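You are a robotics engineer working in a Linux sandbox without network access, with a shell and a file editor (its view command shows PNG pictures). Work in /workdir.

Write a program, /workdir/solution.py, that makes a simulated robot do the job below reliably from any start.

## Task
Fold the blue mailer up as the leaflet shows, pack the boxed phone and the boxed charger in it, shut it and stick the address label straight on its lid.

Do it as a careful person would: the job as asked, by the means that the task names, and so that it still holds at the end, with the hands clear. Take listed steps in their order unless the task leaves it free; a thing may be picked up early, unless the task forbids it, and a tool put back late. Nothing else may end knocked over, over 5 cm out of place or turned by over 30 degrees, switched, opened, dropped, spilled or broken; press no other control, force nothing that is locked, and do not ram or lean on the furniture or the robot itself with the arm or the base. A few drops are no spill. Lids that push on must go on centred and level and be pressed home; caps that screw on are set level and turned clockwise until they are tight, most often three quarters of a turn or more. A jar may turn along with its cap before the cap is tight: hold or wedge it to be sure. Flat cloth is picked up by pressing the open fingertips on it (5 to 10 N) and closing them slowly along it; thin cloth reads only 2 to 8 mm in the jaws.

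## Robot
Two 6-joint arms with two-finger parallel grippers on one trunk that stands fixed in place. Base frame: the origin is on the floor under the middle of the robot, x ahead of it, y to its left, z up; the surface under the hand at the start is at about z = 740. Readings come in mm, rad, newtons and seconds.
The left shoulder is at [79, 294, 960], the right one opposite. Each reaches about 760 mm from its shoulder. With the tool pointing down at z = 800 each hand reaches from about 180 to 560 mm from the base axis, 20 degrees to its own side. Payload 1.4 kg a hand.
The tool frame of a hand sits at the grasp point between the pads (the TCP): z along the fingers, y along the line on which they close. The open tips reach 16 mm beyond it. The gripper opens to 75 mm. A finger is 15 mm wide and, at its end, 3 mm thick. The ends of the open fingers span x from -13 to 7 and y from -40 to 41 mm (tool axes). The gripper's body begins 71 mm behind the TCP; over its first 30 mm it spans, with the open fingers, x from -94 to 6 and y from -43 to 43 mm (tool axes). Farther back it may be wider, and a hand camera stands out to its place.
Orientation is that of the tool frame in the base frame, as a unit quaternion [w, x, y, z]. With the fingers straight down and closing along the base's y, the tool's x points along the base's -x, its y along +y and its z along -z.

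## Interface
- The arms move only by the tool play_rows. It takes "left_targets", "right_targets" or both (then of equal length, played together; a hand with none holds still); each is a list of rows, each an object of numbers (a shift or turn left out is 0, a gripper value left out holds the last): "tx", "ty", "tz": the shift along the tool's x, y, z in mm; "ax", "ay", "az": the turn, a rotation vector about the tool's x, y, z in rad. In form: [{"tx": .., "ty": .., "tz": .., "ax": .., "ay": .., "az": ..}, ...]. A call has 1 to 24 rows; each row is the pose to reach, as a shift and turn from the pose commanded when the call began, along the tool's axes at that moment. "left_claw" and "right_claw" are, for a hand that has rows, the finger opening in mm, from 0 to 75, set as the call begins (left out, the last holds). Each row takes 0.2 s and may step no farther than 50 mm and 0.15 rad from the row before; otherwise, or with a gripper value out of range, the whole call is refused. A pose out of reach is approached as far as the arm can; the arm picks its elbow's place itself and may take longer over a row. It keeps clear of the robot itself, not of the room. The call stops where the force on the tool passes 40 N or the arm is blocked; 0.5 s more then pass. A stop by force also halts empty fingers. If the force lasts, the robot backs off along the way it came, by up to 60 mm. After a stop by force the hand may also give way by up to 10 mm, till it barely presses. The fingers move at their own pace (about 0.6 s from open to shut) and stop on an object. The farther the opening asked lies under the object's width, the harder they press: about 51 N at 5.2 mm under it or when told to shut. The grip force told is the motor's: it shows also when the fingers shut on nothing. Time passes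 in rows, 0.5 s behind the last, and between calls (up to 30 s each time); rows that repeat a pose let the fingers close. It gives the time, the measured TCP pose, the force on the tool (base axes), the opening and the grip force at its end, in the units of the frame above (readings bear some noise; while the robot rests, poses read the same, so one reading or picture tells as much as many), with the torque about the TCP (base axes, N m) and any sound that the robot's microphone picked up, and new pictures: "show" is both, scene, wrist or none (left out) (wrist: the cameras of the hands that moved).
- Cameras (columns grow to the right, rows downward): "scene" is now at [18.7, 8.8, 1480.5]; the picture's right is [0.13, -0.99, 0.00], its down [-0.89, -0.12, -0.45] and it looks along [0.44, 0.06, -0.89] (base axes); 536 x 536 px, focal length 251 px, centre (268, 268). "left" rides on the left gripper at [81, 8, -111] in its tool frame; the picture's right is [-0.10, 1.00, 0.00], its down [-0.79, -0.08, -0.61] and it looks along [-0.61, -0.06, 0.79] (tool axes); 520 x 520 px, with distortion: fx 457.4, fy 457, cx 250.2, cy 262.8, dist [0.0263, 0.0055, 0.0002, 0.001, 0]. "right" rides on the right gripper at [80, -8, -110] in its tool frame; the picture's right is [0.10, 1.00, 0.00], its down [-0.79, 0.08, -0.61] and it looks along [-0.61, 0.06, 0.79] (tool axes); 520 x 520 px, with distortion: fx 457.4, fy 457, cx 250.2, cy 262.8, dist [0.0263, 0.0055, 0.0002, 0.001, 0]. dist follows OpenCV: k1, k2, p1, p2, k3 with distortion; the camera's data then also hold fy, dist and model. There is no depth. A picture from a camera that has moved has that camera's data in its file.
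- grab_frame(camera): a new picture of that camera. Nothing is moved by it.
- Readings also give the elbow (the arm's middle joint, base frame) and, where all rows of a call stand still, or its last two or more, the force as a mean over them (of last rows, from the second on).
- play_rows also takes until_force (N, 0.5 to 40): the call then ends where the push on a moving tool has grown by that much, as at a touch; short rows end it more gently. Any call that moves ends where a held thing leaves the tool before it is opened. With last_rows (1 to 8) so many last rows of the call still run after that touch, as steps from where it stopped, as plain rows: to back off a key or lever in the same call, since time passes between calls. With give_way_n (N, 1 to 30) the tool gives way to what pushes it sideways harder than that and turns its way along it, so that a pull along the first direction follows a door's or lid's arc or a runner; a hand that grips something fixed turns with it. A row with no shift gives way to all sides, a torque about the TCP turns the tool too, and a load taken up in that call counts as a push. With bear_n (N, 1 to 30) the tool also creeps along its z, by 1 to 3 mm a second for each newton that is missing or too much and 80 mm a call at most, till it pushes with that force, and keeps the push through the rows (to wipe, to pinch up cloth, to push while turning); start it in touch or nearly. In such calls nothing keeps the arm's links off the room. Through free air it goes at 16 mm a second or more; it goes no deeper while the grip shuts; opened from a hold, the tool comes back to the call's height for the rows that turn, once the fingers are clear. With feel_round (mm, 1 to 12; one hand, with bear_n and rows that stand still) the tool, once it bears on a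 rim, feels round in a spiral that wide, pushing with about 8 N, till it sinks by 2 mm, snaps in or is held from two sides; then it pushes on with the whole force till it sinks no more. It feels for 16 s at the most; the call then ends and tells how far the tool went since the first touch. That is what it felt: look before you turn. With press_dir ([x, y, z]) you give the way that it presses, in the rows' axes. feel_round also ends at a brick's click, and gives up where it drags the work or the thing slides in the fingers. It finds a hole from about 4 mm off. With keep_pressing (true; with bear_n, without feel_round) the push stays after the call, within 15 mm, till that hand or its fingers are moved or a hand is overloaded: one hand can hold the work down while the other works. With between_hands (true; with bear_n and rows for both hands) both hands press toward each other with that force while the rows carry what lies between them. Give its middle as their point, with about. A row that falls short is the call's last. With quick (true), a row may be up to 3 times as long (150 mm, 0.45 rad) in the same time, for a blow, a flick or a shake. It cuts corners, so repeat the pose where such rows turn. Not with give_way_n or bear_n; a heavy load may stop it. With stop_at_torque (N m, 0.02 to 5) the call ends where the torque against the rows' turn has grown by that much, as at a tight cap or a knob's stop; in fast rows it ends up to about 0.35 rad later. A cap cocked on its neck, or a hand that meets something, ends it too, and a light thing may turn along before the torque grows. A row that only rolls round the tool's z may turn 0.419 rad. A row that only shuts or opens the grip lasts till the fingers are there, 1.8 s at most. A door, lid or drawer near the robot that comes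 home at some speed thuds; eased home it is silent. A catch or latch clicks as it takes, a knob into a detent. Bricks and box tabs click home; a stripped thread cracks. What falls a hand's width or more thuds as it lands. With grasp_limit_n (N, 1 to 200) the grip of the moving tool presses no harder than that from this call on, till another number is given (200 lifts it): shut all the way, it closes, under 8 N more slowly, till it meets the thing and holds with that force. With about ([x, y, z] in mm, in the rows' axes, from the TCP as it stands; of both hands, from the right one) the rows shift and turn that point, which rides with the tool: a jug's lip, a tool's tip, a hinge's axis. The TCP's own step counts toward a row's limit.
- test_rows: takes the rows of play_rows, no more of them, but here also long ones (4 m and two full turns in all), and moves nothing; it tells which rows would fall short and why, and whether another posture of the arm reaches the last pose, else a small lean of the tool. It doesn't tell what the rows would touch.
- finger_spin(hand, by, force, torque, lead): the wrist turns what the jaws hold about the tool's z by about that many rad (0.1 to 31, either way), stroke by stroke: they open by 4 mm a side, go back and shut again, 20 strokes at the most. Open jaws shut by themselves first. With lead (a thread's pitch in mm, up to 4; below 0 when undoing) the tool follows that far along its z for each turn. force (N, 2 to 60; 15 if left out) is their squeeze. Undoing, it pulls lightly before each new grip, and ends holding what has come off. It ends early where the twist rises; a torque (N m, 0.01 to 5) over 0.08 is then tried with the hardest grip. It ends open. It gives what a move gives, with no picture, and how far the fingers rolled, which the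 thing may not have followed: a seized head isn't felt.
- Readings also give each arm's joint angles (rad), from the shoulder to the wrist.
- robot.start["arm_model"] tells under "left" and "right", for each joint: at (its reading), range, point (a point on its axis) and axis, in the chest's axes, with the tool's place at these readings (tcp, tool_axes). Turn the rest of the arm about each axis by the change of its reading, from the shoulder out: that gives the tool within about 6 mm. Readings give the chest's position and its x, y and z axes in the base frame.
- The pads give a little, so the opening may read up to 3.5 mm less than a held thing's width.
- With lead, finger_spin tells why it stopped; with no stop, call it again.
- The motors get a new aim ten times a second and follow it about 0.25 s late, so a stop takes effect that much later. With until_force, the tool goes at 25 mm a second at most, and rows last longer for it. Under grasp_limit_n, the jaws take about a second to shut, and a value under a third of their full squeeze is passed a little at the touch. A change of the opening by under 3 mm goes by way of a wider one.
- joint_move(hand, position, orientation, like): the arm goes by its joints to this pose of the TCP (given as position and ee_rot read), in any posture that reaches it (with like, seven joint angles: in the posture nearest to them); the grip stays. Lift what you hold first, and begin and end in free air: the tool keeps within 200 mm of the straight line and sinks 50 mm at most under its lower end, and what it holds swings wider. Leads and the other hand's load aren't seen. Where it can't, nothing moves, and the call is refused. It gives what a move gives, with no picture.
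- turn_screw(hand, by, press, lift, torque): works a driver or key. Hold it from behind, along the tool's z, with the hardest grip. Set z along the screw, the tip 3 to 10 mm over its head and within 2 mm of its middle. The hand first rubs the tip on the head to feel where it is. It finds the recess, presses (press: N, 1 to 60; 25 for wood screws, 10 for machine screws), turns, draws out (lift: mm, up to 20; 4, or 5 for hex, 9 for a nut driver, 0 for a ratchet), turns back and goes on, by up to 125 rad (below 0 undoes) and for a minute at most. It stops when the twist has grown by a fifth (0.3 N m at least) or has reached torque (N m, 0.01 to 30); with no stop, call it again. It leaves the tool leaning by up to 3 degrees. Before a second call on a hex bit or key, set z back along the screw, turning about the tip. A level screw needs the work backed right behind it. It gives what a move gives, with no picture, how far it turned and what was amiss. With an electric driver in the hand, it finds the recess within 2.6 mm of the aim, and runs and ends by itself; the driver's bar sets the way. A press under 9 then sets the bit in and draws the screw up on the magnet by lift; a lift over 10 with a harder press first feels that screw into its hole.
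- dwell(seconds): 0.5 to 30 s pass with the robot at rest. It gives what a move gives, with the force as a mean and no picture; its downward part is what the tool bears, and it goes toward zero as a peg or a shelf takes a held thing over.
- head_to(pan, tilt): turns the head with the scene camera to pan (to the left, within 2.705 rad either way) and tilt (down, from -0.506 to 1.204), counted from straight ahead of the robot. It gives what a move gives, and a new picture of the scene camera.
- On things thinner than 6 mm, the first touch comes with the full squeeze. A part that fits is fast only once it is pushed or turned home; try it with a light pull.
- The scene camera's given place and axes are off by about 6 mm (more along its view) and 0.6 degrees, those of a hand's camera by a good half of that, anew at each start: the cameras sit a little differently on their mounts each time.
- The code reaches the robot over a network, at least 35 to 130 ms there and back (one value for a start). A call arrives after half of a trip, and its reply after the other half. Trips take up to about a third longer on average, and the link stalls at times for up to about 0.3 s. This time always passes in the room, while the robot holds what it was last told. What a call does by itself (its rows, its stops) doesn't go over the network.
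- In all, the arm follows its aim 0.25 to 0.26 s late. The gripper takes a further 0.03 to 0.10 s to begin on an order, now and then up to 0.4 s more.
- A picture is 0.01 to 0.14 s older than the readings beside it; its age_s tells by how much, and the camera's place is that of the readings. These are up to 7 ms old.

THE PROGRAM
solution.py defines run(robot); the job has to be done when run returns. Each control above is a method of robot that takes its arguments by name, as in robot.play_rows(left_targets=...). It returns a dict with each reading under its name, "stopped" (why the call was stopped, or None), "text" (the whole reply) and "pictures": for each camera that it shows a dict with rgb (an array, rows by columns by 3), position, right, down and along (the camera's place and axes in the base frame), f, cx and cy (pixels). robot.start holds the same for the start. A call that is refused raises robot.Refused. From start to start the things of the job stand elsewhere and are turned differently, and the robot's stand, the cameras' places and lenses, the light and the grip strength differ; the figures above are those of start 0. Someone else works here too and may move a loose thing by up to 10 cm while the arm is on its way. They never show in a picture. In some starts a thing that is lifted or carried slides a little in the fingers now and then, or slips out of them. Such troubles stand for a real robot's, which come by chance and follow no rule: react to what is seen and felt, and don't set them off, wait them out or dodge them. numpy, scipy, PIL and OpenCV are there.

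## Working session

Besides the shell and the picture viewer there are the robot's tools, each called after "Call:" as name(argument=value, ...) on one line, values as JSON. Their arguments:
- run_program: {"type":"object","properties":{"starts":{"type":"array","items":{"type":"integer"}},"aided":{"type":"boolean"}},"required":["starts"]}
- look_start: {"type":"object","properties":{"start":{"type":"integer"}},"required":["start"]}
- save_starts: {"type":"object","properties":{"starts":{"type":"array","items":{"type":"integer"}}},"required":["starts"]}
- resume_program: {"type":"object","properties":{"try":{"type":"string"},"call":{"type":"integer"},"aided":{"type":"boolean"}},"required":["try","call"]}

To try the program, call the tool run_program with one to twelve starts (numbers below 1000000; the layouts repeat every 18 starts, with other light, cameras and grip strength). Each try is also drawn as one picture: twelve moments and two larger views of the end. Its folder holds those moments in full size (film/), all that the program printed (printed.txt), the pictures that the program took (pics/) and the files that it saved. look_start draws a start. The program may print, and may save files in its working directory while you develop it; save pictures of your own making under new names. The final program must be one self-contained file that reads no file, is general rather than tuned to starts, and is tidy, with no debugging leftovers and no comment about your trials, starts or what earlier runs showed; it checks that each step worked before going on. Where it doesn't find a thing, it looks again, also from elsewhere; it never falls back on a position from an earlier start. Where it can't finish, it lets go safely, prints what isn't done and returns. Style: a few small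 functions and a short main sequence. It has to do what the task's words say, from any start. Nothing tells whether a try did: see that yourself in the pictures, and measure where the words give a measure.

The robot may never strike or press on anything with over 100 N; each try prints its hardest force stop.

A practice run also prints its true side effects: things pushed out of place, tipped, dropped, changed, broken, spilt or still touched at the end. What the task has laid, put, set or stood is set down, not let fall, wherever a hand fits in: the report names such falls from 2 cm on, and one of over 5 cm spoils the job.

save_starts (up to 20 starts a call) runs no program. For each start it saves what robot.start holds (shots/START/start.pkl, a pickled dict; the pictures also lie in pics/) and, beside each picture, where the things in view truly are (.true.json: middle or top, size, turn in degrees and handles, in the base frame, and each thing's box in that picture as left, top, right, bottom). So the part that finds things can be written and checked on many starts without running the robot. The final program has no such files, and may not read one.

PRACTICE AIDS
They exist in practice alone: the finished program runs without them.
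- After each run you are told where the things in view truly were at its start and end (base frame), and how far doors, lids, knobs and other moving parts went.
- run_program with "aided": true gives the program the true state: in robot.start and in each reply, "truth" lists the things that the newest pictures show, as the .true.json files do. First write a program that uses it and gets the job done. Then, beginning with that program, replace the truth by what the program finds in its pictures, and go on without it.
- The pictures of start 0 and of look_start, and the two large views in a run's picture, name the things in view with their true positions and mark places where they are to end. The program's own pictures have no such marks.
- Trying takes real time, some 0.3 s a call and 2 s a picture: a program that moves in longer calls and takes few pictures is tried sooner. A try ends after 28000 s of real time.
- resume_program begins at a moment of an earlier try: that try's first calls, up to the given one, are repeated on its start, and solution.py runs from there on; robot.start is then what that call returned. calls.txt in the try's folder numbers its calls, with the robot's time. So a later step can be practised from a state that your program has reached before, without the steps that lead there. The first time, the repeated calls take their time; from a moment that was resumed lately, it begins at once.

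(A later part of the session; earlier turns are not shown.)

```bash
cd /workdir; cat src/p4_fold.py src/p6_main.py
```

```text
# ---------------------------------------------------------------- holding and sliding

# Where one hand pins the mailer while the other works on its left: pose, jaws, wrench, and the height to come down from.
HOLDS = {'far wall': (at([0, -205, 3], tilt(90, 0, -30)), 70, [0, 0, -22, 0, 264, 0], 30),
         'base': (at([-10, -38, 4], tilt(90, -5, -30)), 0, [0, 0, -20], 85),
         'goods': (at([-8, -18, 42], tilt(90, -20, -30)), 0, [0, 0, -20], 50),
         'wall': (at([-4, -87.5, 66], tilt(0, 0, -35)), 0, [0, 0, -24], 30)}


def hold(cell, side, spot):
    """Pin the mailer with the hand of the other side, and return the hand of this side for the work."""
    if cell.held != (HAND[-side], spot):
        release(cell)
        T, jaws, push, height = HOLDS[spot]
        holder = Hand(cell, HAND[-side], side)
        approach(holder, shift(T, z=height), jaws)
        holder.press(T, push)
        cell.held = holder.name, spot
    return Hand(cell, HAND[side], side)


def release(cell):
    if cell.held:
        (hand, spot), cell.held = cell.held, None
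        Hand(cell, hand).lift(HOLDS[spot][3])
        stand_by(cell, hand)


def two_tips(R, gape, first, second):
    """The wrench when the fingertip on the tool's +y side and the other one exert these forces."""
    return np.r_[np.add(first, second), np.cross(R[:, 1] * gape / 2, np.subtract(first, second))]


def side_touch(cell, side, point, target):
    """How easily, and in what pose, a hand puts its shut fingertips to a point on its side of the mailer and goes along to target."""
    space, flip, best = Space(cell, HAND[side], 0), np.diag([1, side, 1, 1]), (-np.inf, None)
    space.other = space.other + 1000 * np.r_[Z, 0]
    options = [(abs(yaw) / 30 + abs(to_x) / 10 + abs(to_y - 10 - point[2] * .7) / 10, at(point, tilt(yaw, to_x, to_y)))
               for yaw, to_x, to_y in product((0, -45, 45, -90, 90), (0, -15, 15, 30), (0, 10, 25))]
    for cost, T in sorted(options, key=lambda option: option[0]):
        if 8 - cost > best[0]:
            near = flip @ shift(T, 0, 14, 14) @ flip
            ease = min(8, space.ease([cell.mailer.pose @ near]), space.ease([target @ near], fixed=True))
            best = max(best, (ease - cost, T), key=lambda option: option[0])
    return best


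def clamp(cell, target):
    """The best pair of hand poses for taking the mailer by its side edges, by its flat ears, or by its finished sides."""
    points = [[x, 226, 0] for x in (0, 30, -30)] + [[x, 140, 0] for x in (-80, 80) if max(cell.angles['front'], cell.angles['back']) < 5]
    options = []
    for point in [[x, 98, 22] for x in (0, 15, -15)] if len(cell.seated) == 2 else points:
        eases, poses = zip(*(side_touch(cell, side, point, target) for side in (1, -1)))
        options.append((min(eases) - abs(point[0]) / 25, poses))
    return zip((Hand(cell, HAND[side], side) for side in (1, -1)), max(options, key=lambda option: option[0])[1])


def slide_mailer(cell, target):
    """Take the mailer between the fingertips of both hands and slide it over the table to the pose target."""
    def together(path, **options):
        cell.move({hand.name: hand.path(*path(T, -1.5 * Z * (T[2, 3] < 25), hand.flip @ way @ hand.flip)) for hand, T in touches}, **options)

    def carried_by(T, down, D):
        along = apply(D, T[:3, 3]) - T[:3, 3]
        rub = down + .6 * down[2] * -along / (np.linalg.norm(along) + 3)
        return [(blend(np.eye(4), D, t) @ T, rub - 3 * blend(np.eye(4), D, t)[:3, 1]) for t in (.05, .25, .5, .75, 1)]

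    touches, way = list(clamp(cell, target)), inv(cell.mailer.pose) @ target
    for hand, T in touches:
        approach(hand, shift(T, 0, 14, 20), 0)
    together(lambda T, down, D: [shift(T, 0, 14, 6)], settle=1)
    together(lambda T, down, D: [(shift(T, 0, 13, -1), down), (shift(T, z=-1), down - Y), (T, down - 3 * Y)], step=4)
    together(carried_by, step=12, hold=1)
    for _ in range(2):
        cell.move({name: [(arm.goal, arm.wrench + np.r_[(arm.goal - arm.pose)[:2, 3] / 5, 0, NIL])] for name, arm in cell.arms.items()}, hold=1)
    cell.mailer.pose = target
    together(lambda T, down, D: [(T, down), shift(T, 0, 14, 2), shift(T, 0, 18, 25)], step=8)


# ---------------------------------------------------------------- front and back wall

def round_crease(crease, way, angle, along, off=0.):
    """The point so far along a panel that stands at this angle, and so far off its outer face."""
    c, s = np.cos(np.radians(angle)), np.sin(np.radians(angle))
    return crease + along * (c * way + s * Z) + off * (s * way - c * Z)


def bear_down(hand, way):
    """Press an overfolded wall on, so that it springs back no farther than upright."""
    for ahead, down in ((3.5, 8), (5.5, 14), (6, 18.5)):
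        hand.go((at(hand.tip(), hand.goal[:3, :3]), [way * ahead, 0, -down]), step=7)


def pry_front(cell):
    """One fingertip pins the base behind the crease while the other levers the front wall up by its edge."""
    def lever(point, lean, gape, pin=0, lift=0):
        R = tilt(-90, lean)
        return at(point, R, gape / 2), two_tips(R, 63, -(pin + lift) * Z, lift * turn(Y, lean) @ Z)

    def pivot():
        return np.r_[hand.tip(hand.arm.width / 2)[:2], 3]

    hand = Hand(cell, 'left')
    edge = np.array([-51.6 - 63 * np.cos(np.radians(cell.angles['front'])), 45, 3])
    T, push = lever(edge + 70.5 * X, -3.5, 75, 21, -4)
    approach(hand, shift(T, z=25), 75)
    hand.press(T, push)
    hand.go(lever(edge + 64 * X, -3.5, 64, 21, -4), jaws=43, grip=15, hold=9)
    hand.go(lever(pivot(), 1, hand.arm.width, 18, 1), lever(pivot(), 14, hand.arm.width, 14, 8), step=4)
    point, gape = pivot(), hand.arm.width
    lean = 36 if gape > 49 else 14
    hand.go(lever(point, lean, gape, 11, 6.4), jaws=43, grip=24, step=6)
    hand.go(lever(point + Z, lean, hand.arm.width + 6), jaws=hand.arm.width + 6)
    hand.go(lever(point + 8 * Z, lean, 70), lever(point + 70 * Z, 20, 70), jaws=70, step=12)


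# By the back wall's angle: the fingertip along it, to the left and off it; the hand's tilt; the push across, along and to the right.
BACK_SWEEP = ((12, 178, 54, 20, 0, -20, 45, .1, 0, .2), (28, 178, 46, 20, 0, -18, 58, .8, 0, .7),
              (45, 178, 44, 15, 0, -8, 58, 1, 0, .5), (65, 178, 46, 10, 0, 0, 52, 1, 0, .2),
              (88, 170, 45, 7, 10, 5, 42, 1, .5, 0), (105, 145, 30, 6, 55, 14, 28, 1, 1, 0),
              (120, 90, 20, 5, 70, 18, 20, 1, 1.5, 0), (135, 58, 20, 5, 70, 12, 15, 1, 1.5, 0))


def behind_lid(angle, effort=1.):
    along, y, off, yaw, to_x, to_y, across, inward, right = lookup(angle, BACK_SWEEP)
    return (at(round_crease([51.6, y, 1.5], X, angle, along, off), tilt(yaw, to_x, to_y)),
            effort * (round_crease(NIL, X, angle, -inward, -400 / along * across) - right * Y))


def raise_back(cell):
    """Press on the started front wall, which rocks the lid off the table; reach under it and swing it up."""
    def rocker(x, lean, jaw, front, rear):
        R = turn(Y, lean) @ tilt(90, 0, -15)
        return at([x, 0, 3], R, jaw), two_tips(R, 74, -front * Z, -rear * Z)

    release(cell)
    holder, hand = Hand(cell, 'right'), Hand(cell, 'left')
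    T, push = rocker(-99, -14, 37.5, 7, 0)
    approach(holder, shift(T, z=25), 75)
    holder.go(shift(T, z=25), settle=1)
    holder.go(T, (T, push), step=5)
    hand.travel(at(round_crease([51.6, 105, 1.5], X, 12, 180, 28), tilt(0, -25, 30)), 0)
    hand.go(hand.goal, settle=1)
    hand.go(behind_lid(12, 0), step=12)
    holder.go(rocker(-99, -4, 37.5, 7, 2), rocker(-25, 6, -37.5, 0, 22), step=3)
    hand.go(*map(behind_lid, (28, 45, 65, 88)), step=12, hold=1)
    hand.go(behind_lid(65, .4), behind_lid(45, 0), behind_lid(35, 0), step=15)
    cell.angles['back'] = 39
    holder.lift()
    T, jaws, push, height = HOLDS['far wall']
    holder.travel(shift(T, z=height), jaws)
    holder.press(T, push)
    cell.held = 'right', 'far wall'


def fold_front(cell):
    """Take the started front wall between the closing fingers, turn it in over the base and press it down."""
    def corner(point, lean, jaw=0):
        R = turn(Y, lean) @ tilt(-90, 0, 30)
        return at(point - 6 * R[:, 0], R, jaw)

    def fork(angle):
        lean = -3 * (90 - angle) / (90 - start)
        slant = np.radians(angle - lean)
        point = round_crease(crease, -X, angle, 63, 1.5) - depth * turn(Y, lean) @ Z
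        return corner(point, lean, -min(gape - 8, (depth * np.cos(slant) + 3) / np.sin(slant)) / 2), [0, 0, -5, 0, 200, 0]

    hand, crease, start = hold(cell, 1, 'far wall'), np.array([-51.6, 10, 1.5]), np.clip(cell.angles['front'], 15, 80)
    edge = round_crease(crease, -X, start, 63, 1.5)
    inner = round_crease(crease, -X, start, max(10, 63 - 22 / np.sin(np.radians(start))), -1.5)
    gape = inner[0] - edge[0] + 8
    depth = edge[2] - inner[2] - 2 + .05 * gape
    hand.travel(shift(corner(inner, -3, gape / 2), z=30), gape)
    hand.press(corner(inner, -3, gape / 2), -5 * Z)
    hand.go((fork(start)[0], -6 * Z), jaws=0, grip=25, hold=5)
    for angles in ((35, 45), (60, 75, 90)):
        hand.go(*[fork(max(angle, start)) for angle in angles], step=5.5)
    hand.go(*[(corner(round_crease(crease, -X, 90 + lean, 63 - depth), lean), [0, 0, -6, 0, 200, 0]) for lean in (10, 20, 36)],
            jaws=0, grip=50, step=8)
    hand.go((at(hand.tip(), corner(NIL, 28)[:3, :3], -12), [3.2, 0, -5]), jaws=25, step=6, hold=2)
    hand.go((at(hand.tip(-12), corner(NIL, 5)[:3, :3], -12), [4, 0, -6]), step=8)
    bear_down(hand, 1)
    hand.go(*[shift(hand.pose, x, 0, z) for x, z in ((0, 0), (-14, 14), (-38, 24), (-62, 28), (-58, 70))], step=12)


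def fold_back(cell):
    """Swing the lid over the base and press the back wall down."""
    hand, start = hold(cell, 1, 'far wall'), min(cell.angles['back'], 85)
    hand.travel(shift(behind_lid(start - 6)[0], y=62), 0)
    hand.go(behind_lid(start - 6, 0), step=15)
    hand.go(*[behind_lid(angle) for angle in (45, 65, 88, 105, 115) if angle > start], step=12)
    hand.go(behind_lid(120, .7), (behind_lid(135)[0], [-1.5, 0, -2.5]), step=7)
    bear_down(hand, -1)
    hand.go(hand.pose)
    hand.go(*[behind_lid(angle, 0) for angle in (135, 120, 105, 88)], shift(behind_lid(88)[0], 25), step=20)


# ---------------------------------------------------------------- ears and side walls

# By an ear's angle: that of its wall, which gives way, and the hand's tilt at the back and at the front.
EAR_SWEEP = ((-34, 78, 20, 15, 42, 60, -22, 37), (-12, 78, 20, 15, 44, 60, -22, 38), (15, 80, 20, 10, 45, 60, -24, 40),
             (45, 80, 20, 0, 47, 60, -25, 40), (70, 78, 20, -10, 48, 60, -25, 40), (95, 74, 20, -15, 50, 60, -24, 40),
             (120, 68, 20, -20, 50, 60, -20, 40), (140, 63, 20, -25, 50, 60, -15, 40), (155, 60, 20, -25, 50, 60, -13, 40))
ENDS = {'back': 1, 'front': -1}


def fold_ear(cell, wall, side):
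    """Sweep an ear round with the shut fingertips, nearly onto its wall."""
    right_wall(cell, wall, side)
    hand, end, ear, path = hold(cell, side, 'base'), ENDS[wall], (wall + ' ear', 1), []
    for angle, leaning, *tilts in EAR_SWEEP:
        panel = folded({wall: leaning, ear: angle})[ear]
        T = at(apply(panel, [end * 69, 123, -6]), tilt(*tilts[:3] if end > 0 else tilts[3:]))
        path.append((shift(T, z=max(0, 20 - apply(T, 16 * Z)[2])), 1.4 * (angle > 0) * panel[:3, 2]))
    hand.travel(shift(path[0][0], 0, 35, 15), 0)
    hand.go(path[0], step=12, settle=1)
    hand.go(*path[1:6], step=8)
    hand.go(*path[6:], step=6)
    hand.go(*[shift(hand.goal, -end * x, y, z) for x, y, z in (NIL, (25, -3, 8), (40, 20, 45))], step=20)
    cell.angles.update({wall: 60, (wall + ' ear', side): 85})
    right_wall(cell, wall, side)


def right_wall(cell, wall, side):
    """Bring a wall that was pushed out upright again, the back one by the lid's wing."""
    if cell.angles[wall] < 73:
        hand, end = hold(cell, side, 'base'), ENDS[wall]
        T = at([58, 122, 122], tilt(0, -14, 20)) if end > 0 else at([-66, 60, 48], tilt(30, -10, 25))
        hand.travel(shift(T, end * (20 + T[2, 3] / 45 * (90 - cell.angles[wall])), 2), 0)
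        hand.go((T, -1.5 * end * X), step=12)
        hand.go(shift(T, 18 * end, 2), shift(T, 18 * end, 40, 15), step=20)
        cell.angles[wall] = 80


def squeeze(hand, T, back, grip):
    """Shut the jaws on a flap and its wall, and let the flap spring back toward x by back."""
    hand.go(T, jaws=0, grip=grip, step=4, hold=9)
    hand.go(shift(T, back), jaws=44, hold=2)


def chain_end(angle, under, x, to_x, to_y, inward, up):
    """A fingertip against the far edge of a side wall's three panels, when these stand at this angle."""
    return (at(round_crease([x, 93.2, 1.5], Y, angle, 129.5) + [0, 3.5, -under], tilt(0, to_x, to_y)),
            round_crease(NIL, Y, angle, -inward, -up))


def side_edge(cell, side):
    """Where the far edge of a side's three panels is, as seen on the left side."""
    return apply(folded(cell.angles)['inner', side], [0, 223.3 * side, 1.5]) * [1, side, 1]


def start_side(cell, side):
    """Lift the side's far edge off the table by the finger's friction, until its creases have given."""
    def edge(angle, inward, up):
        return chain_end(angle, 1.5, -20, 0, 5, inward, up)

    for wall in ENDS:
        right_wall(cell, wall, side)
    hand, T = hold(cell, side, 'base'), at([-20, 235, 0], tilt(0, 0, 5))
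    hand.travel(shift(T, z=30), 0)
    hand.go(shift(T, z=6), step=12, settle=1)
    hand.go((shift(T, z=-1), -1.5 * Z), (edge(0, 0, 0)[0], [0, -2, -2]), (edge(0, 0, 0)[0], [0, -6, -2]), step=3)
    hand.go(edge(3, 6, .8), edge(10, 6, 1.2), edge(20, 6, 1.2), step=5)
    hand.go(edge(32, 5, 1.2), edge(44, 5, 1.2), step=8)
    hand.go(edge(32, 2, .5), edge(22, 1, .3), edge(12, 0, 0), shift(edge(12, 0, 0)[0], y=16), step=12)


def astride_wall(y, z, to_y=0, jaw=0):
    return at([-16, y, z], tilt(0, -25, to_y), jaw)


def fold_side(cell, side):
    """Swing the outer wall upright, and roll the inner wall over it and down with the inner finger."""
    hand, path, (_, y, z) = hold(cell, side, 'base'), [], side_edge(cell, side)
    start = np.clip(np.degrees(np.arctan2(z, y - 93.2)) - 3, 7, 60)
    for angle in np.linspace(start, 92, 10):
        under, to_x, inward, up = lookup(angle, ((7, 13, -8, 4, .8), (45, 13, -25, 2.5, 1.2), (65, 15, -25, 1, 1.2), (92, 26, -25, 0, 1.2)))
        path.append(chain_end(angle, under, -16, to_x, 10, inward, up))
    hand.travel(shift(path[0][0], 0, 14, 25), 0)
    hand.go(shift(path[0][0], y=10), step=12, settle=1)
    hand.go((path[0][0], path[0][1] * [1, 1, 0]), step=3)
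    hand.go(*path[:5], step=10)
    hand.go(*path[5:], step=12)
    roll = [(astride_wall(y, z, to_y, -30), [0, push_y, push_z]) for y, z, to_y, push_y, push_z in (
        (70, 100, 15, -1.5, -.7), (58, 88, 15, -1.5, -1.5), (51, 70, 15, -1, -2.3), (50, 50, 10, 0, -2.3), (52, 32, 5, .5, -2))]
    hand.go(roll[0], jaws=60, step=8, hold=2)
    hand.go(*roll[1:3], step=8)
    hand.go(*roll[3:], step=8)
    hand.go(astride_wall(84, 30), jaws=24, step=4, hold=1)
    seat_wall(hand)


def seat_wall(hand):
    """Pinch the doubled wall and drag its inner half down until the tab clicks into the base."""
    cell, T = hand.cell, astride_wall(90, 30)
    cell.heard = ''
    hand.go(T, jaws=7.5, step=4, hold=3)
    for _ in range(3):
        if 'click' in cell.heard:
            break
        hand.go(T, jaws=14, hold=2)
        hand.go(T, jaws=0, grip=18, hold=6)
        drag = -min(1.2 * hand.arm.grip + 2, 25) * Z
        hand.go((T, drag), (shift(T, z=-6), drag), step=3, hold=2)
        hand.go(hand.pose)
    hand.go(hand.pose, jaws=22, hold=1)
    hand.go(shift(T, -20, 0, 48), step=25)
    if 'click' in cell.heard:
        cell.seated.add(hand.flip[1, 1])
        hand.go(at([-8, 90, 80], tilt(0, -22, 0)), jaws=0, step=15)
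        hand.press(at([-8, 90, 68], tilt(0, -22, 0)), -22 * Z)
        hand.lift()


# ---------------------------------------------------------------- the lid

def fold_wing(cell, side):
    """Sweep the wing round with the rear finger, then squeeze it flat against the lid."""
    def sweep(angle):
        x, along, push = lookup(angle, ((-30, 62, 38, 0), (0, 54, 38, 1.2), (20, 45, 38, 2.2), (60, 45, 37, 2.2),
                                        (100, 49, 36, 2.2), (140, 50, 34, 1.8)))
        swung = turn(Z, angle)
        return at([x, 82.5, 108] + swung @ [5, along, 0], R, -31), -push * swung[:, 0]

    hand, R = hold(cell, side, 'goods'), tilt(-90, 0, 50)
    hand.travel(shift(sweep(-28)[0], 0, 60, 25), 62)
    hand.go(sweep(-28)[0], step=15, settle=1)
    for angles in ((0, 15, 30), (45, 60), (80, 100), (120, 140)):
        hand.go(*map(sweep, angles), step=7)
    squeeze(hand, at([51, 58, 108], R), -14, 30)
    hand.go(hand.goal @ frame(p=-75 * Z), step=15)


def fold_tuck(cell):
    """Pinch the flap at the top of the upright lid and roll it forward."""
    def pinch(tuck, back, lid, push):
        T = folded({'back': back, 'lid': lid, 'tuck': tuck})['tuck'] @ at([249, -35, 1.5], R)
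        return T, [push, 0, 0, 0, -150 * (push > 0), 0]

    hold(cell, -1, 'wall')
    hand, fingers = Hand(cell, 'right'), np.array([-1, 1, 0]) / np.sqrt(2)
    R, start = np.c_[np.cross(Z, fingers), Z, fingers], np.clip(cell.angles['tuck'], 0, 45)
    T = pinch(start, 87, 0, 0)[0]
    hand.travel(shift(T, 0, -60, 35), 50)
    hand.go(T, step=15, settle=1)
    hand.go(T, jaws=0, grip=45, hold=4)
    hand.go(pinch(max(start, 20), 85, -2, .7), pinch(50, 83, -6, 1.5), step=8)
    hand.go(pinch(75, 83, -9, 2), pinch(98, 83, -12, 2), step=8)
    hand.go(pinch(75, 86, -3, 0), pinch(55, 90, 0, 0), step=10)
    hand.go(hand.goal, jaws=40, hold=2)
    hand.go(hand.goal @ frame(p=-50 * Z), step=15)


def shut_lid(cell):
    """Swing the lid down from behind, curl its flap in with the front finger, and steer the flap into the box."""
    def panels(lid, tuck=0):
        return folded({'back': 91, 'lid': lid - 1, 'tuck': tuck})

    def on_lid(lid, lean, gape, to_y=-27):
        return at(apply(panels(lid)['lid'], [198, 38, -1.5]), tilt(90, -lean, to_y), -gape / 2)

    def on_both(lid, tuck, along):
        span = apply(panels(lid)['lid'], [198, 38, -1.5]) - apply(panels(lid, tuck)['tuck'], [215 + along, 38, -.5])
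        return on_lid(lid, np.degrees(np.arctan2(span[2], span[0])), np.linalg.norm(span)), np.linalg.norm(span)

    def shove(lid, force):
        return force * panels(lid)['lid'][:3, 2]

    hold(cell, -1, 'wall')
    hand, start = Hand(cell, 'right'), np.clip(cell.angles['lid'] + cell.angles['back'] - 90, 0, 50)
    hand.travel(on_lid(start - 24, 10, 0, -30), 0)
    hand.go(hand.goal, settle=1)
    hand.go(*[(on_lid(lid, lean, 0), shove(lid, force)) for lid, lean, force in ((0, 8, 1), (15, 5, 2.5), (30, 0, 2.8), (40, -8, 2.5))
              if lid >= min(start, 40)], step=10)
    push = hand.follow(on_lid(40, -10, 28), shove(40, 1.5), tries=1, jaws=28)
    push = hand.follow(on_lid(40, -10, 54), push, jaws=54)
    for tuck, along in ((58, 42), (70, 41), (82, 40), (94, 39), (106, 38), (116, 36)):
        T, gape = on_both(42, tuck, along)
        push = hand.follow(T, push + .8 * panels(42, tuck)['tuck'][:3, 2], jaws=gape)
    for lid in (50, 58, 66):
        push = hand.follow(on_both(lid, 116, 36)[0], push)
    hand.go((on_lid(68, 30, 48), shove(68, 2.5) + 2 * X), jaws=48, step=8)
    hand.go((on_lid(70, 5, 60), shove(70, 3)), jaws=60, step=8)
    hand.go((on_lid(80, 0, 60), shove(80, 4)), (on_lid(90, -3, 60, -35), shove(90, 6)), step=6)
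    hand.go((hand.goal, shove(90, 12)), step=4, hold=2)
    hand.lift(40)


# ---------------------------------------------------------------- the job

def fold_away(cell, bearing):
    """Turn both arms, folded up, to a bearing: at -1.2 they are out of the head camera's sight."""
    for hand, arm in cell.arms.items():
        for first in [arm.q[0] / 2] * bool(arm.q[1] > -.2) + [bearing]:
            cell.swing(hand, fk(hand, [first, *FOLDED]))


def survey(cell):
    """Find the blank, the room round it, the goods and the label, and choose the place to work at."""
    fold_away(cell, -1.2)
    view = View(cell, 'scene')
    fold_away(cell, 0)
    pose = match_mailer(view, {}, on_table(400, 60), 300, range(-60, 61, 4))[0]
    cell.mailer.pose, score = match_mailer(view, {}, pose, 20, range(-4, 5))
    if score < .5:
        raise Trouble('the mailer is not to be found')
    find_room(cell, view)
    find_loose(cell, view)
    cell.place = working_place(cell)
    return view


def find_loose(cell, view):
    for good in cell.goods:
        good.pose, score = find_thing(view, good, on_table(cell.front + 220, cell.corner[1] - 330), 280, 90)
    cell.label.pose, score = find_thing(view, cell.label, shift(on_table(cell.front + 170, cell.corner[1] + 370), z=FEEDER_TOP), 160, 50)
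    cell.feeder = cell.label.pose


def working_place(cell):
    """Where the blank lies square to the robot, within reach of both hands, and clear of the feeder and the leaflet."""
    x = max(cell.front + 95, min(cell.leaflet - (282 if cell.angles['back'] < 25 else 230), 377))
    feeder = apply(cell.feeder, [[-21, -60, 0], [103, -60, 0]])[:, 1].min()
    return on_table(x, min(np.clip(cell.mailer.pose[1, 3], 25, 40), feeder - (150 if 1 in cell.seated else 290)))


def learn_arms(cell, scene):
    """Show both hands' cameras the flat blank from many sides, to learn how far the arms' readings are off."""
    views = [scene]
    for hand in SIDE:
        for T in calibration_poses(cell, hand):
            travel(cell, hand, T, 75)
            views.append(View(cell, hand))
        park(cell, hand)
    calibrate(cell, views)
    scene.camera = scene.placed(cell.scene_error)
    find_room(cell, scene)
    find_loose(cell, scene)


def line_up(cell):
    """Slide the mailer to the working place unless it lies near enough."""
    cell.place = working_place(cell)
    for _ in range(3):
        if (np.abs([*(cell.mailer.pose - cell.place)[:2, 3], heading(cell.mailer.pose)]) < [15, 22, 6.5]).all():
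            return
        release(cell)
        make_room(cell)
        slide_mailer(cell, cell.place)
        look(cell)


def let_go(cell):
    """Open the fingers and take both hands off the work."""
    for hand, arm in cell.arms.items():
        arm.load = arm.load[:0]
        if cell.held and hand == cell.held[0]:
            Hand(cell, hand).go((Hand(cell, hand).pose, -15 * Z))
        elif arm.sure and arm.goal[2, 3] < TABLE + 215:
            cell.move({hand: [(shift(arm.pose, z=3), np.zeros(6))]}, jaws=min(arm.width + 8, 75), hold=1)
    for hand in SIDE:
        if not cell.held or hand != cell.held[0]:
            stand_by(cell, hand)
    release(cell)


def step(cell, what, action, expected, done, tries=4):
    """Repeat an action until it is seen to have worked; expected holds the angles that it should leave."""
    for _ in range(tries):
        if done():
            return
        try:
            line_up(cell)
            action()
            cell.angles.update(expected)
        except Trouble:
            let_go(cell)
        look(cell, expected)
    if not done():
        raise Trouble(what)


def job(cell):
    """The steps of the job: what each is, its action, the angles that it should leave, and how to tell that it is done."""
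    def stands(name, least):
        return lambda: cell.angles[name] >= least

    yield 'start the front wall', lambda: pry_front(cell), {'front': 20}, stands('front', 16)
    yield 'raise the back wall', lambda: raise_back(cell), {'back': 39, 'front': 10}, stands('back', 25)
    yield 'fold the back wall', lambda: fold_back(cell), {'back': 80}, stands('back', 74)
    yield 'lift the front wall', lambda: pry_front(cell), {'front': 22, 'back': 78}, stands('front', 18)
    yield 'fold the front wall', lambda: fold_front(cell), {'front': 78, 'back': 70}, stands('front', 70)
    for wall, s in (('front', 1), ('front', -1), ('back', -1), ('back', 1)):
        ear = wall + ' ear', s
        yield f'fold the {HAND[s]} {wall} ear', lambda: fold_ear(cell, wall, s), {wall: 80, ear: 85}, stands(ear, 72)
    for s in (1, -1):
        outer, top, inner = ((name, s) for name in ('outer', 'top', 'inner'))
        yield f'start the {HAND[s]} wall', lambda: start_side(cell, s), {outer: 7, top: 11}, lambda: side_edge(cell, s)[2] > 14
        yield f'fold the {HAND[s]} wall', lambda: fold_side(cell, s), {outer: 90, top: 88, inner: 91}, lambda: s in cell.seated
    for good in cell.goods:
        yield f'pack the {good.name}', lambda: pack(cell, good), {}, lambda: inside(cell, good)
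    for s in (1, -1):
        yield f'fold the {HAND[s]} wing', lambda: fold_wing(cell, s), {('wing', s): 95}, stands(('wing', s), 82)
    yield 'fold the tuck flap', lambda: fold_tuck(cell), {'tuck': 48}, stands('tuck', 38)
    yield 'shut the lid', lambda: shut_lid(cell), {'lid': 91, 'tuck': 88}, stands('lid', 84)
    yield 'stick the label on', lambda: stick_label(cell), {}, lambda: cell.labelled


def prepare(cell):
    learn_arms(cell, survey(cell))
    look(cell)


def run(robot):
    cell = Cell(robot)
    try:
        prepare(cell)
        for task in job(cell):
            step(cell, *task)
    except (Trouble, robot.Refused) as trouble:
        print('Not done:', trouble)
        let_go(cell)
```

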